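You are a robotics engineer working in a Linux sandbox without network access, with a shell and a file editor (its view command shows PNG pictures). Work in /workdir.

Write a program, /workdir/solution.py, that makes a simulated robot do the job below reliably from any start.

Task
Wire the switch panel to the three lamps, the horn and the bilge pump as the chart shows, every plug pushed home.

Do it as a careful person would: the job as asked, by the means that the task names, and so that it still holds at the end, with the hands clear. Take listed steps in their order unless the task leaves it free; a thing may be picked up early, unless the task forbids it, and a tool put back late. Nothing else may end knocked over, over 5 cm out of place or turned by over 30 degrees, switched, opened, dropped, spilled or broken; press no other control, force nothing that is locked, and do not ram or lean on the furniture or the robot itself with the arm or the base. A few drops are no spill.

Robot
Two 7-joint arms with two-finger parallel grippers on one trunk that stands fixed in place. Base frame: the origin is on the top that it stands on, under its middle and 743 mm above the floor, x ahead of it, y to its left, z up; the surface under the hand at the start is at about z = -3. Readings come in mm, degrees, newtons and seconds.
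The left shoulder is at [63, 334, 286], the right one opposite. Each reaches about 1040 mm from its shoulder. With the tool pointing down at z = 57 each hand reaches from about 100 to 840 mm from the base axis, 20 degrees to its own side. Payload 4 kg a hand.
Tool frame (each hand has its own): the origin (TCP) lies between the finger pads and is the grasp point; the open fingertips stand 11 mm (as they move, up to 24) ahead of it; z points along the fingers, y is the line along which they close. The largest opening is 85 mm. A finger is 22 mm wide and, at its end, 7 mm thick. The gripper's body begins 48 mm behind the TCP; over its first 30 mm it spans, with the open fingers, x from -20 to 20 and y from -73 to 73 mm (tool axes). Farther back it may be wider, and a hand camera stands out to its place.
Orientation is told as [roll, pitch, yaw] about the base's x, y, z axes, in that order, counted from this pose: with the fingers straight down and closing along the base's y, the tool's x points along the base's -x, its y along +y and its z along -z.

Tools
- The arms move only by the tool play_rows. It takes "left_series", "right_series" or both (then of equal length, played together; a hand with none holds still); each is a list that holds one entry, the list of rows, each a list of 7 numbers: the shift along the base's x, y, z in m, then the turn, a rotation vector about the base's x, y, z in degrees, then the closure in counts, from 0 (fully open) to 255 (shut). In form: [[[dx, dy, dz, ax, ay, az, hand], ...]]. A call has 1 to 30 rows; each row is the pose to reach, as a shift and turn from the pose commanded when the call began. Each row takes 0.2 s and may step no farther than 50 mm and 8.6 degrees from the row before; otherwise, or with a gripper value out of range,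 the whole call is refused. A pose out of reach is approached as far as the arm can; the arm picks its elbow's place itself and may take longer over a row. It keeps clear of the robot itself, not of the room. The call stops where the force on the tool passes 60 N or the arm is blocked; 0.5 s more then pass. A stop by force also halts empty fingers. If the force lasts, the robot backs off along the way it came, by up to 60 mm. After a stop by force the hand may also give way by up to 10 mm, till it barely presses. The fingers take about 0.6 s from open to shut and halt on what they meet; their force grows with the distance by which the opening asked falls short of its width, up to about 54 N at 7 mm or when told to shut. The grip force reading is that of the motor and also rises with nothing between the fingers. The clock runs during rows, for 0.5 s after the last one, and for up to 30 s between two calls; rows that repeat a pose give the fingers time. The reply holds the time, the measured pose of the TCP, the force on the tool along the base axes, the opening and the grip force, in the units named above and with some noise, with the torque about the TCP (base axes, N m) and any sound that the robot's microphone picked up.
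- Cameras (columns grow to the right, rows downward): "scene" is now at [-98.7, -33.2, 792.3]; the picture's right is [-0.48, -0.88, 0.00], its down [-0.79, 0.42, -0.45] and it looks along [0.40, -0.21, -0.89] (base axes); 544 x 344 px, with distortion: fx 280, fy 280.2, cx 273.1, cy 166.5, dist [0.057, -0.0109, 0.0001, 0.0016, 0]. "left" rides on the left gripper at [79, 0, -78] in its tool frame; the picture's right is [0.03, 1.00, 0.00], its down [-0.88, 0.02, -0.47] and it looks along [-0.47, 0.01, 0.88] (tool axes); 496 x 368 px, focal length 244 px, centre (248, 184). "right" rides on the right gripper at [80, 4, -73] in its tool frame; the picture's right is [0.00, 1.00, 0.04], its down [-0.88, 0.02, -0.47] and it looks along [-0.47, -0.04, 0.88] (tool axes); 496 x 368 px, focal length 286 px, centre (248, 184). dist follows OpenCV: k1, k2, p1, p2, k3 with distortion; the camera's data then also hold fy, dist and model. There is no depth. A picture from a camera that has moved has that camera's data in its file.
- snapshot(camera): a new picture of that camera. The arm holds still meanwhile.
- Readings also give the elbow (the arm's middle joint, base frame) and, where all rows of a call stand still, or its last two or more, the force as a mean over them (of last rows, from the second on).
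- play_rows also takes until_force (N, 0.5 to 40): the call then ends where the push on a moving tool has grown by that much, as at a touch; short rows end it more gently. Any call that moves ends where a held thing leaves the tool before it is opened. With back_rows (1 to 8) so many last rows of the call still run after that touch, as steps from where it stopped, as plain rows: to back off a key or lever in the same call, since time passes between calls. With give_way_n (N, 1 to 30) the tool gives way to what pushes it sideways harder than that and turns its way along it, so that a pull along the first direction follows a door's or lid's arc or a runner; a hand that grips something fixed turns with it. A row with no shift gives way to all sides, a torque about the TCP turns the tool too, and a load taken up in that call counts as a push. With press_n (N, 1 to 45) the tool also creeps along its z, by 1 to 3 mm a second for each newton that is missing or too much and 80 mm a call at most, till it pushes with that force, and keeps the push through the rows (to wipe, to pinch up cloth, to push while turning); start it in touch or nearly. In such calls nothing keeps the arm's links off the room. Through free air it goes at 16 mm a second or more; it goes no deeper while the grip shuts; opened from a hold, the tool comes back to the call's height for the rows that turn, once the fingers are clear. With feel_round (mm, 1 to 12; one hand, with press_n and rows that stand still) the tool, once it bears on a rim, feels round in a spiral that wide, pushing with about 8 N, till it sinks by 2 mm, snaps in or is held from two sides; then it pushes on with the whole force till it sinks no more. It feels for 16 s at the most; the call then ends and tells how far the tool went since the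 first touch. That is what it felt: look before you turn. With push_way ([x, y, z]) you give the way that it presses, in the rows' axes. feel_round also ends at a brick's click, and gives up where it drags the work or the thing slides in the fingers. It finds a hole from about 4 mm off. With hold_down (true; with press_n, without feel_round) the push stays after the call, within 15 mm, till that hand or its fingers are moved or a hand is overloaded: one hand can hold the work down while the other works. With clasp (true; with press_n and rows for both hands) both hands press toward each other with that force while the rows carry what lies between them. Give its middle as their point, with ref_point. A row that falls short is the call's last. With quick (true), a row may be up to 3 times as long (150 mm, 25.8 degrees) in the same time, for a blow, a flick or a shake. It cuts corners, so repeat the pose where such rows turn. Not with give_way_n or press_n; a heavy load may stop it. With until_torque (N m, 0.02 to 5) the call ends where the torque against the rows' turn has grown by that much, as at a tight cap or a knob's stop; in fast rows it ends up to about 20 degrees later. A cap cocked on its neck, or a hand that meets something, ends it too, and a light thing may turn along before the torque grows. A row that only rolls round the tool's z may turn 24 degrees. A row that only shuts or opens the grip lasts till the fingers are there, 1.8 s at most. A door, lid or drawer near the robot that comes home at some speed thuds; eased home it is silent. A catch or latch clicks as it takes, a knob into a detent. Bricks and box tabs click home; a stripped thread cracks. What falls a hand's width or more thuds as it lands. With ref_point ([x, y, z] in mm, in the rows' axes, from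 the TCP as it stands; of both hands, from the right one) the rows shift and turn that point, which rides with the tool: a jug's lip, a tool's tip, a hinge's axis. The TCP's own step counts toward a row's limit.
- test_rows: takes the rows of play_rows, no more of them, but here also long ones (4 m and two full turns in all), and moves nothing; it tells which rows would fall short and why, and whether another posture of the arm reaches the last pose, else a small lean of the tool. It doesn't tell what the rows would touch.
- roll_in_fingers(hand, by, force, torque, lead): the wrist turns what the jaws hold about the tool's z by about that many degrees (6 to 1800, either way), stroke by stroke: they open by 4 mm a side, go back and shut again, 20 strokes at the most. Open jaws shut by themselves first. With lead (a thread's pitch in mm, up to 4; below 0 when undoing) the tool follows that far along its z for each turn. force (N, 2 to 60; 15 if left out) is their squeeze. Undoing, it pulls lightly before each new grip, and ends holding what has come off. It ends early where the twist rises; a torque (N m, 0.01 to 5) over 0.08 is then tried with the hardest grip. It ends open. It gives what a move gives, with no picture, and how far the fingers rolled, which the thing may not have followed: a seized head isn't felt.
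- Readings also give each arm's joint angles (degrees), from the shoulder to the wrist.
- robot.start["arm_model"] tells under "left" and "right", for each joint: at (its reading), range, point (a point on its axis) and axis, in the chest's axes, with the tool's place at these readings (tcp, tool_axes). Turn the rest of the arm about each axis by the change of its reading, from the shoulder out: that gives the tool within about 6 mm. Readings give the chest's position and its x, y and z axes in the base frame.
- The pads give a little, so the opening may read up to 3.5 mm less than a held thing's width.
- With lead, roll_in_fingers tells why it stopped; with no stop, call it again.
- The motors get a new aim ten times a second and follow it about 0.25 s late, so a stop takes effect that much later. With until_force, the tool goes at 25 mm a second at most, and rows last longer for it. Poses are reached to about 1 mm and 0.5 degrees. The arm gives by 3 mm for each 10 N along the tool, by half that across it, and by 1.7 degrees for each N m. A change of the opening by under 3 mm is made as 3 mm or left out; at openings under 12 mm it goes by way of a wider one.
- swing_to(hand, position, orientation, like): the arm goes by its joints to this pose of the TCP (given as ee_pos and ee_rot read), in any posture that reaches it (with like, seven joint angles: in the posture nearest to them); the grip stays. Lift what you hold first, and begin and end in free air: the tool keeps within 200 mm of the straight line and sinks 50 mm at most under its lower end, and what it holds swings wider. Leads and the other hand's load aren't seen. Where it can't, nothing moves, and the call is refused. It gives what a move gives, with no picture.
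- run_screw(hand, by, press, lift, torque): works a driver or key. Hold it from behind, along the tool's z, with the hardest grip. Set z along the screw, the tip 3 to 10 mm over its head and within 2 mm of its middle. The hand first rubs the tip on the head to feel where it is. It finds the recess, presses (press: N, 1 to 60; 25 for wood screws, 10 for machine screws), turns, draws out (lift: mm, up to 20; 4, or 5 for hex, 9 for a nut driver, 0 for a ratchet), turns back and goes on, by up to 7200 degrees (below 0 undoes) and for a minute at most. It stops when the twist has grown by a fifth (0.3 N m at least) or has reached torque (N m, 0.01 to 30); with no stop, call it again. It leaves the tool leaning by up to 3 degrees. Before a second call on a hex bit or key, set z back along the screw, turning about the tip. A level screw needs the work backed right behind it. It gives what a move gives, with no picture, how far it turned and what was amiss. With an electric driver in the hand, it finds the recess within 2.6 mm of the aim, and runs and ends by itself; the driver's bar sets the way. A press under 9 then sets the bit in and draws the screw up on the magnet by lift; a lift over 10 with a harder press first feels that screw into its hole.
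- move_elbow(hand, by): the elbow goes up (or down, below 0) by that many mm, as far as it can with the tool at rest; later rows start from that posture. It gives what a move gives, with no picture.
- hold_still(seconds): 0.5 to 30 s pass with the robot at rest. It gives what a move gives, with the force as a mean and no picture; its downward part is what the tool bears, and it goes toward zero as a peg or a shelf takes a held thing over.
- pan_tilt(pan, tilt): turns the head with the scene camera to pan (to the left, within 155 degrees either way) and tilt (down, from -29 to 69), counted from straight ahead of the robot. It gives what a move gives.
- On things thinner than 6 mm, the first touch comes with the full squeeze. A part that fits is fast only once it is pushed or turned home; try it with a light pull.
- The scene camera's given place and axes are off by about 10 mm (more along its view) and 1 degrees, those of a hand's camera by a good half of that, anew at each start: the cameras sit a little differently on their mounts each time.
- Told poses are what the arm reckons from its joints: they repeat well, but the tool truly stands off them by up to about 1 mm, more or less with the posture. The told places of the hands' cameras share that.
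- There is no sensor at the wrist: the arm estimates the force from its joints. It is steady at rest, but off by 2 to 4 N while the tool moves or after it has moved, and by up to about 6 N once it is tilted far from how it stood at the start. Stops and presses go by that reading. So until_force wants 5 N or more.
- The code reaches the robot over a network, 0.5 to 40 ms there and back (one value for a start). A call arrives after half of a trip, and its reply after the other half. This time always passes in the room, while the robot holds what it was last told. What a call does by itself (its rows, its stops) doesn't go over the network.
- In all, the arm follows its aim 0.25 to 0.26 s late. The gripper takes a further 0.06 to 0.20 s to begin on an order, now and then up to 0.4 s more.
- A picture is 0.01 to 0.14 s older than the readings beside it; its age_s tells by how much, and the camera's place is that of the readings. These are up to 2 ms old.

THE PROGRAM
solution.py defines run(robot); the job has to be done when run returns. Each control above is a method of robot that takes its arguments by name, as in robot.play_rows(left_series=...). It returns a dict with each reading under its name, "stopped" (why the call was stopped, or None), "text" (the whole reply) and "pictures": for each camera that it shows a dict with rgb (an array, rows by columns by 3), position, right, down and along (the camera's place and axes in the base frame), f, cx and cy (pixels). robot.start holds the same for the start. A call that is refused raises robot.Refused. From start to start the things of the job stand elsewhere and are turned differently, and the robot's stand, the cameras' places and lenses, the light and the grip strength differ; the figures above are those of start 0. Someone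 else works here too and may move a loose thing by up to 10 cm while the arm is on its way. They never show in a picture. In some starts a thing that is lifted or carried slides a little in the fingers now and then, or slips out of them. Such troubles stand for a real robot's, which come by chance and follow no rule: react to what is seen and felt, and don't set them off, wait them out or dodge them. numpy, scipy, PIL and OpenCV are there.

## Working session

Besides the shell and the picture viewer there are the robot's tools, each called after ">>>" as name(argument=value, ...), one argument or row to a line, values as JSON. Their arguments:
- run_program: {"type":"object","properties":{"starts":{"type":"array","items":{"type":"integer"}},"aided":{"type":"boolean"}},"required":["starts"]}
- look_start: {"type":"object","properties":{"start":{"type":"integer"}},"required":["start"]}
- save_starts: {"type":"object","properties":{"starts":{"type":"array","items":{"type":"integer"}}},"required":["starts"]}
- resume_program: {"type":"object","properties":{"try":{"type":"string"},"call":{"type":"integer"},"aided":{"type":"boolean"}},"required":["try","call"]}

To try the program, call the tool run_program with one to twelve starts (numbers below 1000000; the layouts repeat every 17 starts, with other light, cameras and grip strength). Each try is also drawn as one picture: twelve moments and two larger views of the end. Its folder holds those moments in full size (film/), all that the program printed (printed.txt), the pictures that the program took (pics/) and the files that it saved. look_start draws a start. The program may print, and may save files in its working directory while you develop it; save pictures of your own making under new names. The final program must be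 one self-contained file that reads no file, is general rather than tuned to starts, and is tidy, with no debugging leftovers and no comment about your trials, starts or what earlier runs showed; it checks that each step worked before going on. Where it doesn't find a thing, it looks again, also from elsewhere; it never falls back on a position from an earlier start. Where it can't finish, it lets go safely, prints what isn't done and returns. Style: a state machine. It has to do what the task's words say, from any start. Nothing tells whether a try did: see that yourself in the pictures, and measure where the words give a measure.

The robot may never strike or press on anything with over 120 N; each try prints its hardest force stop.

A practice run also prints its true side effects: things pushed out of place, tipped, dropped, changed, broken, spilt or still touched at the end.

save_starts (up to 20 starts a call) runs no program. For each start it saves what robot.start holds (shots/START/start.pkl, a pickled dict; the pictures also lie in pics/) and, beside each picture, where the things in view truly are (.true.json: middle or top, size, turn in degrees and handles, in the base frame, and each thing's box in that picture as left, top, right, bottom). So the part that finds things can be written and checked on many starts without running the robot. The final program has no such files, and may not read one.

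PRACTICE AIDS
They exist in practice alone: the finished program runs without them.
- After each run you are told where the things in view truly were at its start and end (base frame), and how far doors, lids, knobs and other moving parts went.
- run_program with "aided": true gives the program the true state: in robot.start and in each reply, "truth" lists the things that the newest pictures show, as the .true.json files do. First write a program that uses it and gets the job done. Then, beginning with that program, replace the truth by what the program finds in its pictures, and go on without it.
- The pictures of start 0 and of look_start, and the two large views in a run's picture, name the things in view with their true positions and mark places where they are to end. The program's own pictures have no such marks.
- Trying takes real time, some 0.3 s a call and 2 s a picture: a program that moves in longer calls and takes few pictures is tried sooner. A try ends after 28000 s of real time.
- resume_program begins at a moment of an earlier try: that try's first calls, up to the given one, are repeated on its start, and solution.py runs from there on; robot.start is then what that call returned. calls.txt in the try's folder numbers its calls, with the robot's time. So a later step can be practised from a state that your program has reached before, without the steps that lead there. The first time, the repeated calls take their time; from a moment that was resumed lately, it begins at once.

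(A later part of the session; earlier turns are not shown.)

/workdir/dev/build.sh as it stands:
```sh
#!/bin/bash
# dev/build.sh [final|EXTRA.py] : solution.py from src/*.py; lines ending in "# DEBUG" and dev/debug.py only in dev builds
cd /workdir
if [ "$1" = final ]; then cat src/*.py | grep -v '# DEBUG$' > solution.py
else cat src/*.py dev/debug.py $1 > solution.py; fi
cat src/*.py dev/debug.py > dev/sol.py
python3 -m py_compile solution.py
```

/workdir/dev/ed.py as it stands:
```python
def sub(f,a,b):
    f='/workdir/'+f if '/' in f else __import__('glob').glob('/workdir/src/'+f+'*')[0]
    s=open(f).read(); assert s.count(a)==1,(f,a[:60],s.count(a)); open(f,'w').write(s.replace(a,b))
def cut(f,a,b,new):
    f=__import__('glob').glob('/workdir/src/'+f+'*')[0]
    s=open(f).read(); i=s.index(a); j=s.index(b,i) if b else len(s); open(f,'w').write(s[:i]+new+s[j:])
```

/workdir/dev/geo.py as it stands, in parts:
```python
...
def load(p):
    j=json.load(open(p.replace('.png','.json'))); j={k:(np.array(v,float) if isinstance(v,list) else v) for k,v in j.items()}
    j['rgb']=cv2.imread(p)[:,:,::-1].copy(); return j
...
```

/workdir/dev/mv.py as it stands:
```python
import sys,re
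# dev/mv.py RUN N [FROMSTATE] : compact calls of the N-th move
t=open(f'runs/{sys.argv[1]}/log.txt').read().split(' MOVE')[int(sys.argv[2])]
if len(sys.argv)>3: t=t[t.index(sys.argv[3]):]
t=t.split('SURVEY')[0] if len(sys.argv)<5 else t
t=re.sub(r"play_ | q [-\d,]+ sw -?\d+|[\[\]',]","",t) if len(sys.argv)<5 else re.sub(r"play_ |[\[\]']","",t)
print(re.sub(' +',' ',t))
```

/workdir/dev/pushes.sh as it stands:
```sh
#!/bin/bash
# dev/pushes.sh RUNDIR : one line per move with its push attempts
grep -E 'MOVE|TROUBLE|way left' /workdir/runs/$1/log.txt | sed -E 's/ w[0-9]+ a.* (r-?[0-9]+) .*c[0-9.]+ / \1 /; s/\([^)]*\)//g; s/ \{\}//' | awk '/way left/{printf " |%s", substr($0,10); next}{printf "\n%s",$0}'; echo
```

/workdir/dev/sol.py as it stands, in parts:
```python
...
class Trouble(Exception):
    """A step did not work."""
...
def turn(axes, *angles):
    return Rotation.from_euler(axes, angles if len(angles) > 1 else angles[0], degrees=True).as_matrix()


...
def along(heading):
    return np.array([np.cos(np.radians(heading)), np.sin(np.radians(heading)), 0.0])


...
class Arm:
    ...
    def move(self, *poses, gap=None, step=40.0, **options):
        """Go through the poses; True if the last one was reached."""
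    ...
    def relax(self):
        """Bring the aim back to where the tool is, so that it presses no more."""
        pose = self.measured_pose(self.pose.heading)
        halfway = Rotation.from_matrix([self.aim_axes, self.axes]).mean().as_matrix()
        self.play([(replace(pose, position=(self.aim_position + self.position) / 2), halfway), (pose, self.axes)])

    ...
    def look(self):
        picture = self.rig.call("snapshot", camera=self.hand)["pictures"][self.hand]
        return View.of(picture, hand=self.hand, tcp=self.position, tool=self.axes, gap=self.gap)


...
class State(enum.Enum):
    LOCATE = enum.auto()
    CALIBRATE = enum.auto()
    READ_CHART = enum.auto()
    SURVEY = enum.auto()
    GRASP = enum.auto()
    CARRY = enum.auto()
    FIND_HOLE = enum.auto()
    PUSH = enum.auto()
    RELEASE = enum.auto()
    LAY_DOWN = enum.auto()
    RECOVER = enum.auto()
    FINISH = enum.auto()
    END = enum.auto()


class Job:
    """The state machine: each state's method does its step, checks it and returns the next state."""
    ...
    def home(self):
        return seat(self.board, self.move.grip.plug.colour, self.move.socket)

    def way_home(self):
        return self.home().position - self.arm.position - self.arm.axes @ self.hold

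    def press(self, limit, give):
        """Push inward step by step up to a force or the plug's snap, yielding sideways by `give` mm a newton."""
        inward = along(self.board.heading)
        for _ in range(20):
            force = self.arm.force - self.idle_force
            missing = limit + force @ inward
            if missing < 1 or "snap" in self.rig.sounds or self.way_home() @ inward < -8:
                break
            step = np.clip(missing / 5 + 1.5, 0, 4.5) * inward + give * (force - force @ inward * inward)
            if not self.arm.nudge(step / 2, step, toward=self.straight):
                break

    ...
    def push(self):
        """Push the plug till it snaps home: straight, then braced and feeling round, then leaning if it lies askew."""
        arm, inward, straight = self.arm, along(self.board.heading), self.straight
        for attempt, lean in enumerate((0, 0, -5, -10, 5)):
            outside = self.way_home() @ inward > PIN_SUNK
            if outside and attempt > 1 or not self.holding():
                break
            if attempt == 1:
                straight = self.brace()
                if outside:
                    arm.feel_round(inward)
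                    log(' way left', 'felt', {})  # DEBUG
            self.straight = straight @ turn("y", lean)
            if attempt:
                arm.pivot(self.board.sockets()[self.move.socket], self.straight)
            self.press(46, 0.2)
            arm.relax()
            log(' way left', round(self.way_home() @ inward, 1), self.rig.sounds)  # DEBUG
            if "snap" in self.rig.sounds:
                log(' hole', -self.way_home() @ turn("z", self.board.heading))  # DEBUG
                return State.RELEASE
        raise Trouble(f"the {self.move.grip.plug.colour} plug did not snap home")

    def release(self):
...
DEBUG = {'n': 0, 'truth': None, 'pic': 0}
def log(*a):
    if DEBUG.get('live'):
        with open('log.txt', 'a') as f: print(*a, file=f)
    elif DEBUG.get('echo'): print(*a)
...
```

>>> run_program(
  starts=[91512,400625,477399,140121,377416,854931,634613,586624,916919,72351,774449,66914],
)

```text
start 91512: the program ran to its end; ended at 725 s after 458 calls; force stops 0; side effects: none; picture: runs/049_start91512/film.png
truly, at the start (base frame, mm): red lead middle [287.0, 215.0, 2.0]; red plug middle [383.0, 262.0, 7.0], turned -81.0 degrees; red plug middle [393.0, 198.0, 7.0], turned -81.0 degrees; yellow lead middle [181.0, 334.0, 2.0]; yellow plug middle [286.0, 364.0, 7.0], turned -93.0 degrees; yellow plug middle [278.0, 303.0, 7.0], turned -77.0 degrees; white lead middle [264.0, -68.0, 2.0]; white plug middle [358.0, -18.0, 7.0], turned -73.0 degrees; white plug middle [366.0, -64.0, 7.0], turned -70.0 degrees; brown lead middle [227.0, -212.0, 2.0]; brown plug middle [343.0, -197.0, 7.0], turned -95.0 degrees; brown plug middle [307.0, -274.0, 7.0], turned -108.0 degrees; green lead middle [236.0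, 104.0, 2.0]; green plug middle [354.0, 112.0, 7.0], turned -97.0 degrees; green plug middle [308.0, 31.0, 7.0], turned -123.0 degrees; wiring chart middle [654.0, 102.0, 148.0], turned -90.0 degrees
truly, at the end (base frame, mm): red lead middle [349.0, 280.0, 23.0]; red plug middle [420.0, 418.0, 36.0], turned -90.0 degrees; red plug middle [418.0, 140.0, 37.0], turned -91.0 degrees; yellow lead middle [334.0, 212.0, 23.0]; yellow plug middle [419.0, 329.0, 36.0], turned -91.0 degrees; yellow plug middle [417.0, 92.0, 36.0], turned -92.0 degrees; white lead middle [327.0, 143.0, 17.0]; white plug middle [419.0, 238.0, 36.0], turned -90.0 degrees; white plug middle [418.0, 44.0, 36.0], turned -91.0 degrees; brown lead middle [320.0, -81.0, 17.0]; brown plug middle [417.0, -5.0, 36.0], turned -89.0 degrees; brown plug middle [416.0, -152.0, 36.0], turned -90.0 degrees; green lead middle [324.0, -152.0, 19.0]; green plug middle [417.0, -53.0, 36.0], turned -90.0 degrees; green plug middle [416.0, -246.0, 36.0], turned -91.0 degrees
All five leads are wired.

start 400625: the program ran to its end; ended at 813 s after 497 calls; force stops 0; side effects: none; picture: runs/049_start400625/film.png
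truly, at the start (base frame, mm): red lead middle [140.0, 138.0, -5.0]; red plug middle [264.0, 148.0, 0.0], turned -96.0 degrees; red plug middle [183.0, 21.0, 0.0], turned -146.0 degrees; yellow lead middle [277.0, 67.0, -5.0]; yellow plug middle [364.0, 147.0, 0.0], turned -54.0 degrees; yellow plug middle [370.0, 77.0, 0.0], turned -60.0 degrees; white lead middle [163.0, -177.0, -5.0]; white plug middle [284.0, -128.0, 0.0], turned -76.0 degrees; white plug middle [243.0, -211.0, 0.0], turned -71.0 degrees; brown lead middle [265.0, -316.0, -4.0]; brown plug middle [331.0, -248.0, 0.0], turned -69.0 degrees; brown plug middle [384.0, -303.0, 0.0], turned -86.0 degrees; green lead middle [264.0, 23.0, -3.0]; green plug middle [370.0, 8.0, 0.0], turned -104.0 degrees; green plug middle [352.0, -27.0, 0.0], turned -105.0 degrees; wiring chart middle [638.0, -38.0, 146.0], turned -85.0 degrees
truly, at the end (base frame, mm): red lead middle [301.0, 146.0, 15.0]; red plug middle [369.0, 286.0, 29.0], turned -84.0 degrees; red plug middle [382.0, 13.0, 29.0], turned -90.0 degrees; yellow lead middle [297.0, 76.0, 10.0]; yellow plug middle [374.0, 197.0, 30.0], turned -87.0 degrees; yellow plug middle [385.0, -37.0, 30.0], turned -89.0 degrees; white lead middle [290.0, 7.0, 12.0]; white plug middle [377.0, 107.0, 29.0], turned -86.0 degrees; white plug middle [388.0, -87.0, 30.0], turned -87.0 degrees; brown lead middle [296.0, -218.0, 12.0]; brown plug middle [390.0, -137.0, 29.0], turned -86.0 degrees; brown plug middle [397.0, -281.0, 29.0], turned -89.0 degrees; green lead middle [303.0, -286.0, 10.0]; green plug middle [392.0, -187.0, 30.0], turned -86.0 degrees; green plug middle [402.0, -377.0, 29.0], turned -88.0 degrees
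All five leads are wired.

start 477399: the program ran to its end; ended at 1119 s after 664 calls; force stops 0; side effects: none; picture: runs/049_start477399/film.png
truly, at the start (base frame, mm): red lead middle [167.0, 17.0, -5.0]; red plug middle [231.0, 116.0, -1.0], turned -47.0 degrees; red plug middle [258.0, 49.0, -1.0], turned -40.0 degrees; yellow lead middle [238.0, 119.0, -6.0]; yellow plug middle [325.0, 181.0, -1.0], turned -72.0 degrees; yellow plug middle [345.0, 120.0, -1.0], turned -72.0 degrees; white lead middle [270.0, -133.0, -4.0]; white plug middle [379.0, -112.0, -1.0], turned -93.0 degrees; white plug middle [364.0, -177.0, -1.0], turned -96.0 degrees; brown lead middle [292.0, -319.0, -6.0]; brown plug middle [399.0, -304.0, -1.0], turned -89.0 degrees; brown plug middle [387.0, -337.0, -1.0], turned -85.0 degrees; green lead middle [266.0, -102.0, -4.0]; green plug middle [318.0, -12.0, -1.0], turned -51.0 degrees; green plug middle [368.0, -58.0, 0.0], turned -51.0 degrees; wiring chart middle [655.0, 50.0, 156.0], turned -72.0 degrees
truly, at the end (base frame, mm): red lead middle [291.0, 176.0, 12.0]; red plug middle [318.0, 326.0, 28.0], turned -72.0 degrees; red plug middle [389.0, 57.0, 28.0], turned -76.0 degrees; yellow lead middle [325.0, 109.0, 23.0]; yellow plug middle [400.0, 12.0, 28.0], turned 101.0 degrees; yellow plug middle [341.0, 240.0, 27.0], turned 105.0 degrees; white lead middle [321.0, 30.0, 20.0]; white plug middle [364.0, 153.0, 28.0], turned -76.0 degrees; white plug middle [413.0, -36.0, 28.0], turned -75.0 degrees; brown lead middle [349.0, -177.0, 9.0]; brown plug middle [425.0, -82.0, 27.0], turned -74.0 degrees; brown plug middle [462.0, -224.0, 28.0], turned -76.0 degrees; green lead middle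 [372.0, -245.0, 13.0]; green plug middle [437.0, -128.0, 29.0], turned -76.0 degrees; green plug middle [486.0, -316.0, 28.0], turned -76.0 degrees
All five leads are wired.

start 140121: the program ran to its end; ended at 918 s after 555 calls; force stops 0; side effects: none; picture: runs/049_start140121/film.png
truly, at the start (base frame, mm): red lead middle [275.0, 178.0, 0.0]; red plug middle [362.0, 147.0, 2.0], turned -133.0 degrees; red plug middle [347.0, 86.0, 2.0], turned -128.0 degrees; yellow lead middle [292.0, 272.0, -1.0]; yellow plug middle [394.0, 303.0, 2.0], turned -94.0 degrees; yellow plug middle [393.0, 237.0, 2.0], turned -89.0 degrees; white lead middle [251.0, -54.0, -1.0]; white plug middle [347.0, -110.0, 2.0], turned -135.0 degrees; white plug middle [305.0, -129.0, 2.0], turned -121.0 degrees; brown lead middle [242.0, -189.0, -2.0]; brown plug middle [339.0, -242.0, 2.0], turned -143.0 degrees; brown plug middle [269.0, -297.0, 2.0], turned -144.0 degrees; green lead middle [244.0, -22.0, -1.0]; green plug middle [317.0, 53.0, 2.0], turned -64.0 degrees; green plug middle [357.0, -18.0, 2.0], turned -72.0 degrees; wiring chart middle [677.0, -85.0, 141.0], turned -103.0 degrees
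truly, at the end (base frame, mm): red lead middle [411.0, 197.0, 14.0]; red plug middle [501.0, 323.0, 30.0], turned -99.0 degrees; red plug middle [452.0, 47.0, 30.0], turned -102.0 degrees; yellow lead middle [382.0, 132.0, 23.0]; yellow plug middle [486.0, 235.0, 30.0], turned -100.0 degrees; yellow plug middle [444.0, 1.0, 30.0], turned -101.0 degrees; white lead middle [361.0, 65.0, 15.0]; white plug middle [469.0, 145.0, 30.0], turned -91.0 degrees; white plug middle [435.0, -44.0, 30.0], turned -103.0 degrees; brown lead middle [318.0, -148.0, 12.0]; brown plug middle [426.0, -91.0, 30.0], turned -99.0 degrees; brown plug middle [401.0, -237.0, 30.0], turned -100.0 degrees; green lead middle [312.0, -218.0, 16.0]; green plug middle [419.0, -137.0, 31.0], turned -100.0 degrees; green plug middle [385.0, -331.0, 30.0], turned -101.0 degrees
All five leads are wired.

start 377416: the program ran to its end; ended at 974 s after 597 calls; force stops 0; side effects: none; picture: runs/049_start377416/film.png
truly, at the start (base frame, mm): red lead middle [198.0, 122.0, -4.0]; red plug middle [300.0, 146.0, -1.0], turned -89.0 degrees; red plug middle [298.0, 101.0, -1.0], turned -88.0 degrees; yellow lead middle [247.0, 268.0, -5.0]; yellow plug middle [361.0, 263.0, -1.0], turned -112.0 degrees; yellow plug middle [324.0, 208.0, -1.0], turned -104.0 degrees; white lead middle [158.0, -161.0, -5.0]; white plug middle [255.0, -149.0, -1.0], turned -107.0 degrees; white plug middle [255.0, -190.0, -1.0], turned -106.0 degrees; brown lead middle [197.0, -228.0, -3.0]; brown plug middle [310.0, -255.0, -1.0], turned -113.0 degrees; brown plug middle [270.0, -277.0, -1.0], turned -102.0 degrees; green lead middle [220.0, 56.0, -5.0]; green plug middle [346.0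, 75.0, -1.0], turned -105.0 degrees; green plug middle [269.0, -50.0, -1.0], turned -143.0 degrees; wiring chart middle [624.0, -26.0, 139.0], turned -101.0 degrees
truly, at the end (base frame, mm): red lead middle [337.0, 193.0, 19.0]; red plug middle [427.0, 320.0, 28.0], turned -98.0 degrees; red plug middle [385.0, 43.0, 28.0], turned -99.0 degrees; yellow lead middle [314.0, 127.0, 10.0]; yellow plug middle [414.0, 231.0, 28.0], turned -98.0 degrees; yellow plug middle [378.0, -2.0, 28.0], turned -101.0 degrees; white lead middle [296.0, 56.0, 8.0]; white plug middle [400.0, 142.0, 28.0], turned -98.0 degrees; white plug middle [371.0, -50.0, 28.0], turned -100.0 degrees; brown lead middle [256.0, -155.0, 10.0]; brown plug middle [363.0, -98.0, 28.0], turned -98.0 degrees; brown plug middle [341.0, -243.0, 28.0], turned -99.0 degrees; green lead middle [250.0, -232.0, 14.0]; green plug middle [356.0, -144.0, 29.0], turned -99.0 degrees; green plug middle [327.0, -337.0, 28.0], turned -99.0 degrees
All five leads are wired.

start 854931: the program ran to its end; ended at 740 s after 456 calls; force stops 0; side effects: none; picture: runs/049_start854931/film.png
truly, at the start (base frame, mm): red lead middle [287.0, 215.0, 2.0]; red plug middle [383.0, 262.0, 7.0], turned -81.0 degrees; red plug middle [393.0, 198.0, 7.0], turned -81.0 degrees; yellow lead middle [180.0, 334.0, 2.0]; yellow plug middle [286.0, 363.0, 7.0], turned -94.0 degrees; yellow plug middle [277.0, 303.0, 7.0], turned -77.0 degrees; white lead middle [262.0, -69.0, 2.0]; white plug middle [359.0, -16.0, 7.0], turned -71.0 degrees; white plug middle [359.0, -62.0, 7.0], turned -66.0 degrees; brown lead middle [221.0, -209.0, 2.0]; brown plug middle [339.0, -170.0, 7.0], turned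 -81.0 degrees; brown plug middle [302.0, -269.0, 7.0], turned -104.0 degrees; green lead middle [234.0, 104.0, 2.0]; green plug middle [355.0, 121.0, 7.0], turned -92.0 degrees; green plug middle [305.0, 34.0, 7.0], turned -121.0 degrees; wiring chart middle [654.0, 102.0, 148.0], turned -90.0 degrees
truly, at the end (base frame, mm): red lead middle [347.0, 280.0, 22.0]; red plug middle [419.0, 417.0, 36.0], turned -87.0 degrees; red plug middle [418.0, 141.0, 36.0], turned -92.0 degrees; yellow lead middle [334.0, 211.0, 23.0]; yellow plug middle [418.0, 328.0, 36.0], turned -90.0 degrees; yellow plug middle [418.0, 92.0, 36.0], turned -91.0 degrees; white lead middle [327.0, 143.0, 18.0]; white plug middle [419.0, 238.0, 36.0], turned -90.0 degrees; white plug middle [418.0, 44.0, 36.0], turned -91.0 degrees; brown lead middle [320.0, -80.0, 17.0]; brown plug middle [417.0, -5.0, 36.0], turned -90.0 degrees; brown plug middle [416.0, -151.0, 36.0], turned -91.0 degrees; green lead middle [347.0, -146.0, 23.0]; green plug middle [417.0, -53.0, 36.0], turned -90.0 degrees; green plug middle [416.0, -246.0, 36.0], turned -91.0 degrees
All five leads are wired.

start 634613: the program ran to its end; ended at 815 s after 495 calls; force stops 0; side effects: none; picture: runs/049_start634613/film.png
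truly, at the start (base frame, mm): red lead middle [138.0, 136.0, -5.0]; red plug middle [263.0, 147.0, 0.0], turned -95.0 degrees; red plug middle [182.0, 21.0, 0.0], turned -142.0 degrees; yellow lead middle [277.0, 66.0, -5.0]; yellow plug middle [364.0, 147.0, 0.0], turned -52.0 degrees; yellow plug middle [370.0, 77.0, 0.0], turned -60.0 degrees; white lead middle [163.0, -174.0, -5.0]; white plug middle [280.0, -127.0, 0.0], turned -79.0 degrees; white plug middle [249.0, -212.0, 0.0], turned -77.0 degrees; brown lead middle [264.0, -315.0, -4.0]; brown plug middle [330.0, -250.0, 0.0], turned -72.0 degrees; brown plug middle [384.0, -301.0, 0.0], turned -87.0 degrees; green lead middle [263.0, 21.0, -3.0]; green plug middle [370.0, 9.0, 0.0], turned -104.0 degrees; green plug middle [352.0, -28.0, 0.0], turned -103.0 degrees; wiring chart middle [638.0, -38.0, 146.0], turned -85.0 degrees
truly, at the end (base frame, mm): red lead middle [303.0, 148.0, 17.0]; red plug middle [370.0, 287.0, 30.0], turned -87.0 degrees; red plug middle [382.0, 13.0, 29.0], turned -90.0 degrees; yellow lead middle [296.0, 75.0, 10.0]; yellow plug middle [374.0, 197.0, 29.0], turned -86.0 degrees; yellow plug middle [385.0, -38.0, 30.0], turned -88.0 degrees; white lead middle [290.0, 7.0, 10.0]; white plug middle [378.0, 107.0, 29.0], turned -86.0 degrees; white plug middle [387.0, -87.0, 30.0], turned -88.0 degrees; brown lead middle [296.0, -219.0, 14.0]; brown plug middle [389.0, -137.0, 30.0], turned -86.0 degrees; brown plug middle [397.0, -282.0, 30.0], turned -89.0 degrees; green lead middle [304.0, -285.0, 14.0]; green plug middle [392.0, -186.0, 31.0], turned -87.0 degrees; green plug middle [401.0, -377.0, 30.0], turned -88.0 degrees
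All five leads are wired.

start 586624: the program ran to its end; ended at 1076 s after 660 calls; force stops 0; side effects: none; picture: runs/049_start586624/film.png
truly, at the start (base frame, mm): red lead middle [170.0, 21.0, -5.0]; red plug middle [233.0, 111.0, -1.0], turned -55.0 degrees; red plug middle [266.0, 59.0, -1.0], turned -42.0 degrees; yellow lead middle [238.0, 119.0, -6.0]; yellow plug middle [325.0, 181.0, -1.0], turned -72.0 degrees; yellow plug middle [345.0, 120.0, -1.0], turned -72.0 degrees; white lead middle [268.0, -133.0, -4.0]; white plug middle [379.0, -113.0, -1.0], turned -94.0 degrees; white plug middle [360.0, -183.0, -1.0], turned -99.0 degrees; brown lead middle [292.0, -318.0, -6.0]; brown plug middle [398.0, -307.0, -1.0], turned -92.0 degrees; brown plug middle [387.0, -337.0, -1.0], turned -85.0 degrees; green lead middle [266.0, -101.0, -4.0]; green plug middle [318.0, -12.0, -1.0], turned -51.0 degrees; green plug middle [369.0, -57.0, -1.0], turned -52.0 degrees; wiring chart middle [655.0, 50.0, 156.0], turned -72.0 degrees
truly, at the end (base frame, mm): red lead middle [283.0, 173.0, 16.0]; red plug middle [318.0, 326.0, 28.0], turned -72.0 degrees; red plug middle [388.0, 57.0, 28.0], turned -78.0 degrees; yellow lead middle [290.0, 105.0, 9.0]; yellow plug middle [341.0, 240.0, 28.0], turned -75.0 degrees; yellow plug middle [400.0, 11.0, 28.0], turned -78.0 degrees; white lead middle [298.0, 35.0, 11.0]; white plug middle [363.0, 152.0, 28.0], turned -74.0 degrees; white plug middle [412.0, -36.0, 28.0], turned -75.0 degrees; brown lead middle [349.0, -176.0, 9.0]; brown plug middle [425.0, -82.0, 28.0], turned -75.0 degrees; brown plug middle [462.0, -224.0, 28.0], turned -76.0 degrees; green lead middle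 [371.0, -236.0, 17.0]; green plug middle [437.0, -128.0, 28.0], turned -78.0 degrees; green plug middle [485.0, -315.0, 27.0], turned -122.0 degrees
All five leads are wired.

start 916919: the program ran to its end; ended at 921 s after 577 calls; force stops 0; side effects: none; picture: runs/049_start916919/film.png
truly, at the start (base frame, mm): red lead middle [275.0, 178.0, 0.0]; red plug middle [362.0, 149.0, 2.0], turned -133.0 degrees; red plug middle [347.0, 86.0, 2.0], turned -127.0 degrees; yellow lead middle [292.0, 272.0, -1.0]; yellow plug middle [394.0, 303.0, 2.0], turned -94.0 degrees; yellow plug middle [392.0, 238.0, 2.0], turned -88.0 degrees; white lead middle [253.0, -54.0, -1.0]; white plug middle [359.0, -102.0, 2.0], turned -126.0 degrees; white plug middle [305.0, -129.0, 2.0], turned -121.0 degrees; brown lead middle [241.0, -189.0, -2.0]; brown plug middle [338.0, -242.0, 2.0], turned -142.0 degrees; brown plug middle [269.0, -297.0, 2.0], turned -142.0 degrees; green lead middle [243.0, -23.0, -1.0]; green plug middle [317.0, 42.0, 2.0], turned -72.0 degrees; green plug middle [357.0, -17.0, 2.0], turned -71.0 degrees; wiring chart middle [677.0, -85.0, 141.0], turned -103.0 degrees
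truly, at the end (base frame, mm): red lead middle [413.0, 198.0, 15.0]; red plug middle [501.0, 323.0, 30.0], turned -99.0 degrees; red plug middle [452.0, 46.0, 30.0], turned -101.0 degrees; yellow lead middle [383.0, 132.0, 14.0]; yellow plug middle [484.0, 235.0, 31.0], turned -100.0 degrees; yellow plug middle [444.0, 1.0, 30.0], turned -101.0 degrees; white lead middle [362.0, 65.0, 20.0]; white plug middle [469.0, 146.0, 31.0], turned -153.0 degrees; white plug middle [436.0, -45.0, 30.0], turned -100.0 degrees; brown lead middle [319.0, -147.0, 12.0]; brown plug middle [427.0, -91.0, 30.0], turned -100.0 degrees; brown plug middle [401.0, -237.0, 30.0], turned -100.0 degrees; green lead middle [312.0, -217.0, 16.0]; green plug middle [419.0, -137.0, 30.0], turned -100.0 degrees; green plug middle [385.0, -331.0, 30.0], turned -101.0 degrees
All five leads are wired.

start 72351: the program ran to its end; ended at 890 s after 543 calls; force stops 1, the hardest at 73 N; side effects: none; picture: runs/049_start72351/film.png
truly, at the start (base frame, mm): red lead middle [198.0, 122.0, -4.0]; red plug middle [300.0, 146.0, -1.0], turned -89.0 degrees; red plug middle [298.0, 101.0, -1.0], turned -88.0 degrees; yellow lead middle [246.0, 268.0, -5.0]; yellow plug middle [361.0, 263.0, -1.0], turned -111.0 degrees; yellow plug middle [324.0, 209.0, -1.0], turned -103.0 degrees; white lead middle [158.0, -160.0, -5.0]; white plug middle [254.0, -148.0, -1.0], turned -108.0 degrees; white plug middle [256.0, -190.0, -1.0], turned -107.0 degrees; brown lead middle [196.0, -227.0, -3.0]; brown plug middle [311.0, -255.0, -1.0], turned -113.0 degrees; brown plug middle [267.0, -274.0, -1.0], turned -101.0 degrees; green lead middle [219.0, 56.0, -5.0]; green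 plug middle [346.0, 75.0, -1.0], turned -104.0 degrees; green plug middle [269.0, -50.0, -1.0], turned -141.0 degrees; wiring chart middle [624.0, -26.0, 139.0], turned -101.0 degrees
truly, at the end (base frame, mm): red lead middle [336.0, 191.0, 15.0]; red plug middle [426.0, 319.0, 28.0], turned -95.0 degrees; red plug middle [385.0, 44.0, 28.0], turned -99.0 degrees; yellow lead middle [313.0, 126.0, 15.0]; yellow plug middle [414.0, 231.0, 28.0], turned -98.0 degrees; yellow plug middle [378.0, -3.0, 28.0], turned -99.0 degrees; white lead middle [296.0, 57.0, 9.0]; white plug middle [400.0, 142.0, 28.0], turned -98.0 degrees; white plug middle [371.0, -50.0, 28.0], turned -99.0 degrees; brown lead middle [256.0, -157.0, 11.0]; brown plug middle [363.0, -98.0, 29.0], turned -97.0 degrees; brown plug middle [341.0, -243.0, 28.0], turned -99.0 degrees; green lead middle [251.0, -232.0, 10.0]; green plug middle [356.0, -144.0, 28.0], turned -99.0 degrees; green plug middle [327.0, -336.0, 28.0], turned -100.0 degrees
All five leads are wired.

start 774449: the program ran to its end; ended at 715 s after 433 calls; force stops 0; side effects: none; picture: runs/049_start774449/film.png
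truly, at the start (base frame, mm): red lead middle [514.0, 113.0, -1.0]; red plug middle [594.0, 58.0, 1.0], turned -143.0 degrees; red plug middle [570.0, 29.0, 3.0], turned -152.0 degrees; yellow lead middle [782.0, 232.0, -3.0]; yellow plug middle [741.0, 141.0, 1.0], turned 135.0 degrees; yellow plug middle [686.0, 170.0, 1.0], turned 136.0 degrees; white lead middle [297.0, 83.0, -2.0]; white plug middle [395.0, 33.0, 1.0], turned -132.0 degrees; white plug middle [347.0, -12.0, 1.0], turned -129.0 degrees; brown lead middle [211.0, 82.0, -3.0]; brown plug middle [255.0, -12.0, 1.0], turned -171.0 degrees; brown plug middle [196.0, -27.0, 1.0], turned -179.0 degrees; green lead middle [458.0, 85.0, -2.0]; green plug middle [504.0, -11.0, 1.0], turned -152.0 degrees; green plug middle [436.0, -19.0, 1.0], turned 179.0 degrees; wiring chart middle [551.0, -272.0, 155.0], turned -174.0 degrees
truly, at the end (base frame, mm): red lead middle [664.0, 53.0, 22.0]; red plug middle [815.0, 1.0, 31.0], turned -171.0 degrees; red plug middle [541.0, -26.0, 31.0], turned -173.0 degrees; yellow lead middle [600.0, 66.0, 17.0]; yellow plug middle [726.0, -8.0, 31.0], turned -173.0 degrees; yellow plug middle [493.0, -31.0, 31.0], turned -177.0 degrees; white lead middle [515.0, 59.0, 22.0]; white plug middle [635.0, -17.0, 31.0], turned -171.0 degrees; white plug middle [442.0, -36.0, 31.0], turned -174.0 degrees; brown lead middle [286.0, 39.0, 12.0]; brown plug middle [392.0, -41.0, 31.0], turned -173.0 degrees; brown plug middle [248.0, -56.0, 31.0], turned -174.0 degrees; green lead middle [262.0, 6.0, 28.0]; green plug middle [343.0, -46.0, 31.0], turned -81.0 degrees; green plug middle [154.0, -65.0, 31.0], turned -174.0 degrees; wiring chart middle [551.0, -272.0,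 155.0], turned -174.0 degrees
All five leads are wired.

start 66914: the program ran to its end; ended at 769 s after 481 calls; force stops 0; side effects: none; picture: runs/049_start66914/film.png
truly, at the start (base frame, mm): red lead middle [727.0, 118.0, -6.0]; red plug middle [719.0, 10.0, -2.0], turned 148.0 degrees; red plug middle [680.0, 39.0, -2.0], turned 138.0 degrees; yellow lead middle [825.0, 286.0, -6.0]; yellow plug middle [826.0, 171.0, -2.0], turned 167.0 degrees; yellow plug middle [738.0, 218.0, -2.0], turned 143.0 degrees; white lead middle [294.0, 75.0, -6.0]; white plug middle [395.0, 68.0, -2.0], turned -110.0 degrees; white plug middle [360.0, -28.0, -2.0], turned -127.0 degrees; brown lead middle [179.0, 122.0, -6.0]; brown plug middle [227.0, 22.0, -2.0], turned -166.0 degrees; brown plug middle [143.0, 17.0, -2.0], turned 177.0 degrees; green lead middle [517.0, 134.0, -6.0]; green plug middle [625.0, 71.0, -2.0], turned -135.0 degrees; green plug middle [491.0, 16.0, -2.0], turned -177.0 degrees; wiring chart middle [577.0, -254.0, 132.0], turned -170.0 degrees
truly, at the end (base frame, mm): red lead middle [717.0, 70.0, 12.0]; red plug middle [863.0, 16.0, 27.0], turned -172.0 degrees; red plug middle [587.0, -16.0, 27.0], turned -177.0 degrees; yellow lead middle [646.0, 75.0, 13.0]; yellow plug middle [774.0, 5.0, 28.0], turned -173.0 degrees; yellow plug middle [539.0, -22.0, 27.0], turned -174.0 degrees; white lead middle [581.0, 76.0, 11.0]; white plug middle [684.0, -5.0, 27.0], turned -172.0 degrees; white plug middle [491.0, -26.0, 28.0], turned -175.0 degrees; brown lead middle [360.0, 56.0, 9.0]; brown plug middle [442.0, -32.0, 28.0], turned -172.0 degrees; brown plug middle [297.0, -49.0, 27.0], turned -174.0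 degrees; green lead middle [288.0, 43.0, 12.0]; green plug middle [395.0, -38.0, 27.0], turned -173.0 degrees; green plug middle [203.0, -60.0, 27.0], turned -174.0 degrees; wiring chart middle [577.0, -254.0, 132.0], turned -170.0 degrees
All five leads are wired.
```

```bash
cd /workdir; cat > dev/exp_depth.py <<'EOF'

_release = Job.release
def _depth(self):
    self.arm.look(); home = self.home()
    T = [t for t in DEBUG['truth'] or [] if t['name'] == home.colour + ' plug']
    if not T: return 'x'
    c = min((np.array(t['centre']) for t in T), key=lambda c: np.linalg.norm(c - home.position))
    return f"{(c - home.position) @ along(home.heading):.1f}"
def _rel(self):
    inward = along(self.board.heading); out = [self.move.socket, _depth(self)]
    sounds, p0 = self.rig.sounds, self.arm.position
    for limit in (12, 22):
        self.rig.sounds = ''; self.press(limit, 0.2); f = self.arm.force @ inward; self.arm.relax()
        out += [f"| {-f:.0f}N {self.rig.sounds} tcp+{(self.arm.position - p0) @ inward:.1f}", _depth(self)]
    self.rig.sounds = sounds
    state = _release(self); print(*out, '| let go', _depth(self))
    return state
Job.release = _rel
EOF
dev/build.sh dev/exp_depth.py
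```

```text
(no output)
```

>>> run_program(
  starts=[854931,916919],
  aided=true,
)

```text
start 854931: the program ran to its end; ended at 811 s after 589 calls; force stops 0; side effects: none; picture: runs/050_start854931/film.png
truly, at the start (base frame, mm): red lead middle [287.0, 215.0, 2.0]; red plug middle [383.0, 262.0, 7.0], turned -81.0 degrees; red plug middle [393.0, 198.0, 7.0], turned -81.0 degrees; yellow lead middle [180.0, 334.0, 2.0]; yellow plug middle [286.0, 363.0, 7.0], turned -94.0 degrees; yellow plug middle [277.0, 303.0, 7.0], turned -77.0 degrees; white lead middle [262.0, -69.0, 2.0]; white plug middle [359.0, -16.0, 7.0], turned -71.0 degrees; white plug middle [359.0, -62.0, 7.0], turned -66.0 degrees; brown lead middle [221.0, -209.0, 2.0]; brown plug middle [339.0, -170.0, 7.0], turned -81.0 degrees; brown plug middle [302.0, -269.0, 7.0], turned -104.0 degrees; green lead middle [234.0, 104.0, 2.0]; green plug middle [355.0, 121.0, 7.0], turned -92.0 degrees; green plug middle [305.0, 34.0, 7.0], turned -121.0 degrees; wiring chart middle [654.0, 102.0, 148.0], turned -90.0 degrees
truly, at the end (base frame, mm): red lead middle [349.0, 280.0, 23.0]; red plug middle [420.0, 418.0, 36.0], turned -90.0 degrees; red plug middle [418.0, 140.0, 36.0], turned -91.0 degrees; yellow lead middle [334.0, 211.0, 23.0]; yellow plug middle [419.0, 328.0, 36.0], turned -90.0 degrees; yellow plug middle [418.0, 92.0, 36.0], turned -91.0 degrees; white lead middle [326.0, 142.0, 16.0]; white plug middle [419.0, 238.0, 36.0], turned -90.0 degrees; white plug middle [417.0, 44.0, 35.0], turned -91.0 degrees; brown lead middle [320.0, -80.0, 17.0]; brown plug middle [417.0, -5.0, 36.0], turned -90.0 degrees; brown plug middle [416.0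, -152.0, 36.0], turned -90.0 degrees; green lead middle [324.0, -152.0, 19.0]; green plug middle [417.0, -53.0, 35.0], turned -90.0 degrees; green plug middle [416.0, -246.0, 36.0], turned -91.0 degrees
5 -1.4 | 13N  tcp+0.1 -1.4 | 25N  tcp+0.2 -1.5 | let go -1.4
0 -1.5 | 13N  tcp+-0.0 -1.5 | 22N  tcp+0.3 -1.5 | let go -1.5
7 -2.1 | 12N  tcp+0.1 -2.1 | 22N  tcp+1.3 -1.1 | let go -1.1
2 -1.8 | 10N  tcp+-0.1 -1.8 | 19N  tcp+0.0 -1.8 | let go -1.8
3 -1.4 | 10N  tcp+0.0 -1.4 | 21N  tcp+0.2 -1.4 | let go -1.4
8 -1.4 | 10N  tcp+0.0 -1.4 | 20N  tcp+0.2 -1.4 | let go -1.4
1 -1.1 | 11N  tcp+-0.1 -1.1 | 21N  tcp+0.0 -1.1 | let go -1.1
6 -2.7 | 11N  tcp+0.2 -1.6 | 20N  tcp+1.3 -1.6 | let go -1.6
9 -0.7 | 12N  tcp+-0.0 -0.7 | 25N  tcp+0.3 -0.7 | let go -0.7
4 -1.0 | 10N  tcp+0.0 -1.0 | 23N  tcp+0.1 -1.0 | let go -1.0
All five leads are wired.

start 916919: the program ran to its end; ended at 994 s after 706 calls; force stops 0; side effects: none; picture: runs/050_start916919/film.png
truly, at the start (base frame, mm): red lead middle [275.0, 178.0, 0.0]; red plug middle [362.0, 149.0, 2.0], turned -133.0 degrees; red plug middle [347.0, 86.0, 2.0], turned -127.0 degrees; yellow lead middle [292.0, 272.0, -1.0]; yellow plug middle [394.0, 303.0, 2.0], turned -94.0 degrees; yellow plug middle [392.0, 238.0, 2.0], turned -88.0 degrees; white lead middle [253.0, -54.0, -1.0]; white plug middle [359.0, -102.0, 2.0], turned -126.0 degrees; white plug middle [305.0, -129.0, 2.0], turned -121.0 degrees; brown lead middle [241.0, -189.0, -2.0]; brown plug middle [338.0, -242.0, 2.0], turned -142.0 degrees; brown plug middle [269.0, -297.0, 2.0], turned -142.0 degrees; green lead middle [243.0, -23.0, -1.0]; green plug middle [317.0, 42.0, 2.0], turned -72.0 degrees; green plug middle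 [357.0, -17.0, 2.0], turned -71.0 degrees; wiring chart middle [677.0, -85.0, 141.0], turned -103.0 degrees
truly, at the end (base frame, mm): red lead middle [412.0, 198.0, 15.0]; red plug middle [501.0, 323.0, 30.0], turned -98.0 degrees; red plug middle [452.0, 46.0, 30.0], turned -101.0 degrees; yellow lead middle [384.0, 133.0, 14.0]; yellow plug middle [486.0, 235.0, 31.0], turned -100.0 degrees; yellow plug middle [444.0, 1.0, 30.0], turned -102.0 degrees; white lead middle [362.0, 66.0, 19.0]; white plug middle [470.0, 146.0, 30.0], turned -100.0 degrees; white plug middle [435.0, -45.0, 30.0], turned -101.0 degrees; brown lead middle [319.0, -148.0, 12.0]; brown plug middle [427.0, -91.0, 30.0], turned -100.0 degrees; brown plug middle [401.0, -238.0, 30.0], turned -100.0 degrees; green lead middle [312.0, -218.0, 16.0]; green plug middle [419.0, -137.0, 31.0], turned -100.0 degrees; green plug middle [385.0, -331.0, 30.0], turned -101.0 degrees
5 -1.9 | 15N  tcp+0.0 -1.9 | 23N  tcp+0.0 -1.9 | let go -1.9
0 -2.2 | 11N  tcp+0.2 -2.2 | 21N  tcp+1.0 -1.2 | let go -1.2
1 -1.0 | 12N  tcp+0.2 -1.0 | 20N  tcp+0.2 -1.0 | let go -1.0
6 -1.0 | 15N  tcp+0.1 -1.0 | 22N  tcp+0.1 -1.0 | let go -1.0
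7 -1.2 | 12N  tcp+-0.1 -1.0 | 21N  tcp+-0.1 -1.2 | let go -1.0
2 -1.9 | 10N  tcp+0.1 -1.9 | 20N  tcp+0.2 -1.9 | let go -1.9
3 -1.7 | 17N  tcp+0.1 -1.7 | 26N  tcp+0.1 -1.7 | let go -1.7
8 -1.4 | 12N  tcp+-0.0 -1.4 | 21N  tcp+0.0 -1.4 | let go -1.4
9 -0.8 | 17N  tcp+0.1 -0.8 | 25N  tcp+0.1 -0.8 | let go -0.8
4 -1.5 | 14N  tcp+0.2 -1.5 | 26N  tcp+0.4 -1.5 | let go -1.5
All five leads are wired.
```

```bash
cd /workdir && cp old/v13/solution.py solution.py
```

```text
(no output)
```

```bash
cd /workdir && python3 - <<'EOF'
import sys; sys.path.insert(0,'dev')
from ed import *
sub('70','''    RELEASE = enum.auto()
''','''    SEAT = enum.auto()
    RELEASE = enum.auto()
''')
sub('70','''    def press(self, limit, give):''','''    def heard_snap(self):
        return "snap" in self.rig.sounds

    def press(self, limit, give):''')
sub('70','''        inward = along(self.board.heading)
        for _ in range(20):''','''        inward, snapped = along(self.board.heading), self.heard_snap()
        for _ in range(20):''')
sub('70','''if missing < 1 or "snap" in self.rig.sounds or''','''if missing < 1 or self.heard_snap() != snapped or''')
sub('70','''            self.press(46, 0.2)
            arm.relax()
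''','''            if not self.heard_snap():
                self.press(46, 0.2)
''')
sub('70','''            if "snap" in self.rig.sounds:
                log(' hole', -self.way_home() @ turn("z", self.board.heading))  # DEBUG
                return State.RELEASE
        raise Trouble(f"the {self.move.grip.plug.colour} plug did not snap home")
''','''            if self.heard_snap():
                log(' hole', -self.way_home() @ turn("z", self.board.heading))  # DEBUG
                return State.SEAT
            arm.relax()
        raise Trouble(f"the {self.move.grip.plug.colour} plug did not snap home")

    def seat(self):
        """Press the plug on to its stop, as it may snap in a little short of it."""
        push = (self.idle_force - self.arm.force) @ along(self.board.heading)
        self.press(np.clip(push + 6, 25, 46), 0.2)
        self.arm.relax()
        log(' way left', 'seat', round(self.way_home() @ along(self.board.heading), 1), self.rig.sounds)  # DEBUG
        return State.RELEASE
''')
EOF
dev/build.sh final; grep -v -E 's (play_rows|snapshot|move_elbow|swing_to|pan_tilt|test_rows)$' runs/049_start72351/calls.txt | head -5; python3 - <<'EOF'
import glob,json,re
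calls=[l.split() for l in open('/workdir/runs/049_start72351/calls.txt')]
snap={int(c[0]) for c in calls if c[3]=='snapshot'}
fs=sorted(glob.glob('/workdir/runs/049_start72351/pics/*.json'),key=lambda f:int(f.split('/')[-1].split('_')[0]))
print(len(snap),len(fs))
off=0; S=sorted(snap); k=0
for f in fs[3:]:
    n=int(f.split('/')[-1].split('_')[0])
    if k<len(S) and n-S[k]!=off: print('offset',n-S[k],'at call',S[k],calls[S[k]-1][1],[round(x) for x in json.load(open(f))['position']],end='; '); off=n-S[k]
    k+=1
    if off>6 or off<-6: break
EOF
```

```text
112 115
offset 2 at call 7 25.9 [-84, -2, 798]; offset 3 at call 11 33.7 [248, -34, 167]; offset 4 at call 16 39.0 [283, 47, 160]; offset 5 at call 23 45.4 [236, -68, 159]; offset 7 at call 34 61.1 [241, -31, 164]; 
```

```bash
cd /workdir && cat old/v13/src/*.py dev/debug.py > solution.py
```

```text
(no output)
```

>>> run_program(
  starts=[72351],
)

```text
start 72351: the program ran to its end; ended at 952 s after 571 calls; force stops 0; side effects: none; picture: runs/051_start72351/film.png
truly, at the start (base frame, mm): red lead middle [198.0, 122.0, -4.0]; red plug middle [300.0, 146.0, -1.0], turned -89.0 degrees; red plug middle [298.0, 101.0, -1.0], turned -88.0 degrees; yellow lead middle [246.0, 268.0, -5.0]; yellow plug middle [361.0, 263.0, -1.0], turned -111.0 degrees; yellow plug middle [324.0, 209.0, -1.0], turned -103.0 degrees; white lead middle [158.0, -160.0, -5.0]; white plug middle [254.0, -148.0, -1.0], turned -108.0 degrees; white plug middle [256.0, -190.0, -1.0], turned -107.0 degrees; brown lead middle [196.0, -227.0, -3.0]; brown plug middle [311.0, -255.0, -1.0], turned -113.0 degrees; brown plug middle [267.0, -274.0, -1.0], turned -101.0 degrees; green lead middle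 [219.0, 56.0, -5.0]; green plug middle [346.0, 75.0, -1.0], turned -104.0 degrees; green plug middle [269.0, -50.0, -1.0], turned -141.0 degrees; wiring chart middle [624.0, -26.0, 139.0], turned -101.0 degrees
truly, at the end (base frame, mm): red lead middle [337.0, 192.0, 15.0]; red plug middle [427.0, 320.0, 28.0], turned -97.0 degrees; red plug middle [385.0, 44.0, 28.0], turned -99.0 degrees; yellow lead middle [313.0, 126.0, 15.0]; yellow plug middle [414.0, 231.0, 28.0], turned -98.0 degrees; yellow plug middle [378.0, -3.0, 28.0], turned -99.0 degrees; white lead middle [296.0, 56.0, 9.0]; white plug middle [400.0, 142.0, 28.0], turned -98.0 degrees; white plug middle [371.0, -50.0, 28.0], turned -99.0 degrees; brown lead middle [256.0, -157.0, 9.0]; brown plug middle [363.0, -98.0, 28.0], turned -98.0 degrees; brown plug middle [341.0, -243.0, 28.0], turned -100.0 degrees; green lead middle [250.0, -232.0, 13.0]; green plug middle [356.0, -144.0, 28.0], turned -99.0 degrees; green plug middle [327.0, -337.0, 28.0], turned -100.0 degrees
All five leads are wired.
```

```bash
cd /workdir && dev/build.sh final; R=$(ls runs | tail -1); dev/pushes.sh $R; grep -B9 -A3 'passed its limit' runs/$R/log.txt | sed -E 's/ q [-0-9,]+ sw [0-9]+//; s/[][,]//g' | cut -c1-190
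```

```text
 MOVE 5.0 l w r0 -> w | under 0.00
 MOVE 4.1 l w r0 -> w | under 0.05
 MOVE 0.9 l b r0 -> 3
TROUBLE the fingers met something on the way down
 MOVE 1.7 r b r0 -> 3
TROUBLE the socket is out of reach with this hold | under 0.02
 MOVE 0.7 r b r0 -> 3 | 7.4 | 1.7 snap
 MOVE -5.4 l b r0 -> 8 | 6.7 | 1.6 snap
 MOVE 0.7 l g r0 -> 9 | 5.7 | 0.3 snap
 MOVE -4.7 l g r0 -> 4 | 6.7 | 1.5 snap
 MOVE 4.5 l y r0 -> y | under 0.00
 MOVE 3.7 r y r0 -> y | under 0.00
 MOVE 0.5 l r r0 -> 5 | 7.2 | 1.9 snap
 MOVE -5.5 l r r0 -> 0 | 5.5 | 0.6 snap
 MOVE 0.6 l w r0 -> 7 | 7.5 | 1.8 snap
 MOVE -5.4 l w r0 -> 2 | 5.4 | 0.2 snap
 MOVE 0.7 r y r0 -> 1 | 7.5 | 0.8 snap
 MOVE -5.1 r y r0 -> 6 | 5.7 | 1.6 snap
```

```bash
cd /workdir && python3 dev/mv.py 051_start72351 3 | cut -c1-140; python3 - <<'EOF'
for r in ('049','051'):
    c=[l.split() for l in open(f'/workdir/runs/{r}_start72351/calls.txt')]
    print(r,' '.join((f"[{a[0]}]" if a[3]=='snapshot' else f"{float(a[1])-float(b[1]):.1f}") for b,a in zip(c[112:200],c[113:201])))
EOF
```

```text
 0.9 l b(-52-2098 h-10 p0 L0.88) w15 a-4 g27 r0 p0 c0.9 -> 3
GRASP
 #123 t213.2 l 324.4 -67.2 155.4 0.5 9.8 -14.9 F -0.4 1.3 0.1 g 26.4 
 #124 t215.0 l 298.8 -249.9 76.3 0.3 0.0 -19.1 F 0.9 -0.4 -0.7 g 26.4 
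 fit b(-53-2098 h-10 p0 L0.93) 
 #126 t215.9 l 296.8 -248.4 68.1 0.0 0.0 -19.1 F 0.8 0.3 0.2 g 26.4 
 #127 t218.7 l 298.4 -249.3 24.4 -0.2 0.0 -19.1 F -0.2 0.7 -0.5 g 26.4 until_force stopped in row 10 (left hand): the force on the tool chan
TROUBLE the fingers met something on the way down
RECOVER
 #128 t219.8 l 298.4 -248.4 24.7 -0.2 -0.1 -19.1 F -0.3 -0.9 -1.7 g 35.5 
 #129 t222.6 l 298.0 -248.1 82.4 -0.2 0.0 -19.2 F 0.4 -0.2 -1.2 g 35.5 until_force 

049 1.1 2.8 2.3 [117] 1.8 [119] 1.7 [121] 1.7 [123] 5.9 1.8 [126] 0.8 2.5 1.3 2.9 1.4 6.9 2.3 1.7 0.7 0.7 0.7 1.0 0.9 5.5 0.9 0.9 0.9 0.9 0.9 1.1 2.9 2.1 0.7 [150] 1.8 [152] 1.7 [154] 1.7 [156] 5.8 2.1 [159] 0.9 2.5 1.3 2.8 0.7 2.1 2.3 1.7 0.7 0.7 0.7 0.9 0.9 0.9 5.6 0.9 0.9 0.9 0.9 1.1 2.8 2.1 [182] 1.8 [184] 1.5 [186] 1.5 [188] 4.4 2.9 1.1 [192] 0.9 3.3 1.3 3.0 0.7 11.7 2.3 1.6 0.7
051 3.0 1.8 [116] 2.3 [118] 2.5 [120] 1.7 [122] 5.9 1.8 [125] 0.9 2.8 1.1 2.8 2.1 [131] 1.5 [133] 1.7 [135] 1.8 [137] 6.0 2.1 1.4 1.3 [142] 0.8 2.5 1.3 5.9 6.5 6.5 6.5 2.1 [151] 3.4 3.3 1.1 2.8 2.0 [157] 2.3 [159] 1.4 2.4 [162] 1.4 [164] 6.7 1.8 1.4 [168] 0.9 2.7 1.3 2.8 0.7 5.5 2.3 1.8 [177] 0.7 0.7 0.8 0.9 0.9 0.9 5.5 0.9 0.9 0.9 1.0 1.1 2.8 2.1 0.7 [193] 1.6 [195] 1.7 [197] 1.8 [199] 5.5 2.3
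```

```bash
cd /workdir && python3 - <<'EOF'
c=[l.split() for l in open(f'/workdir/runs/049_start72351/calls.txt')]
seg=[]
for b,a in zip(c[60:],c[61:]):
    if a[3]=='snapshot':
        if len(seg)>4: print(' '.join(seg))
        seg=[f"[{a[0]}]"]
    else: seg.append(f"{float(a[1])-float(b[1]):.1f}"+('e' if a[3]=='move_elbow' else ''))
EOF
```

```text
[80] 0.8 2.5 1.4 5.3 2.3 5.5 6.5 4.1
[89] 3.5 3.3 1.1 2.9 2.1 1.3
[105] 1.7 2.5 1.3 5.3 4.7
[111] 3.6 3.3 1.1 2.8 2.3
[126] 0.8 2.5 1.3 2.9 1.4 6.9 2.3 1.7 0.7 0.7 0.7 1.0 0.9 5.5 0.9 0.9 0.9 0.9 0.9 1.1 2.9 2.1 0.7
[159] 0.9 2.5 1.3 2.8 0.7 2.1 2.3 1.7 0.7 0.7 0.7 0.9 0.9 0.9 5.6 0.9 0.9 0.9 0.9 1.1 2.8 2.1
[192] 0.9 3.3 1.3 3.0 0.7 11.7 2.3 1.6 0.7 1.0 0.9 0.9 5.5 0.9 0.9 0.9 0.9 1.3 3.0 1.9
[219] 6.3 1.2e 0.7 2.3 1.6 1.3e
[226] 0.7 2.5 1.5 0.8 1.5 1.2 2.8 2.1 1.1
[245] 0.9 2.5 2.2 1.1 2.8 2.5 1.9 2.1 0.9
[264] 1.6 2.5 1.4 2.8 0.7 2.1 2.3 1.7 0.7 0.7 0.8 0.9 0.9 0.9 5.5 0.9 0.9 0.9 1.2 2.8 1.2e 2.1
[295] 0.9 2.5 1.3 5.3 6.5
[301] 3.6 3.3 1.1 3.0 1.8
[313] 5.3 1.5e 0.7 2.3 0.9
[319] 0.9 2.7 1.5 5.3 6.6 5.5
[326] 3.5 3.3 1.1 2.9 2.0
[342] 0.9 2.5 1.3 2.9 0.7 8.5 2.3 1.7 0.7 0.7 0.7 0.9 0.9 1.0 5.5 0.9 0.9 0.9 2.0 2.8 1.7
[374] 1.0 2.7 1.3 2.8 0.7 3.7 2.3 1.9 0.7 0.7 0.7 0.9 0.9 0.9 5.6 0.9 0.9 0.9 0.9 1.3 2.8 2.3
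[407] 0.8 2.5 1.5 2.9 0.7 11.9 2.3 1.8 0.8 0.8 0.7 0.9 0.9 1.0 0.9 5.5 0.9 0.9 0.9 0.9 1.1 2.9 1.7
[440] 0.8 2.7 1.3 2.9 0.7 4.5 2.3 1.7 0.7 0.9 0.9 0.9 5.5 0.9 0.9 1.0 0.9 1.1 2.8 2.1 1.0
[472] 0.9 2.7 1.3 2.8 0.7 10.0 2.3 1.7 0.7 0.7 0.7 1.0 0.9 0.9 0.9 5.5 0.9 0.9 0.9 1.0 1.1 2.8 2.1 0.7
[508] 0.9 2.5 1.1 2.8 0.7 3.0 2.3 1.7 0.7 0.7 0.7 0.9 0.9 0.9 0.9 5.5 0.9 1.0 0.9 1.1 2.8 1.3e 2.5
```

```bash
cd /workdir && cat > solution.py <<'EOF'
def run(robot):
    s = robot.start
    print(s['stopped'], [(k, s[k]) for k in s if k.endswith(('ee_pos', 'ee_rot', 'gap', 'contact_force'))])
    for h in ('left', 'right'):
        robot.snapshot(camera=h)
EOF
```

```text
(no output)
```

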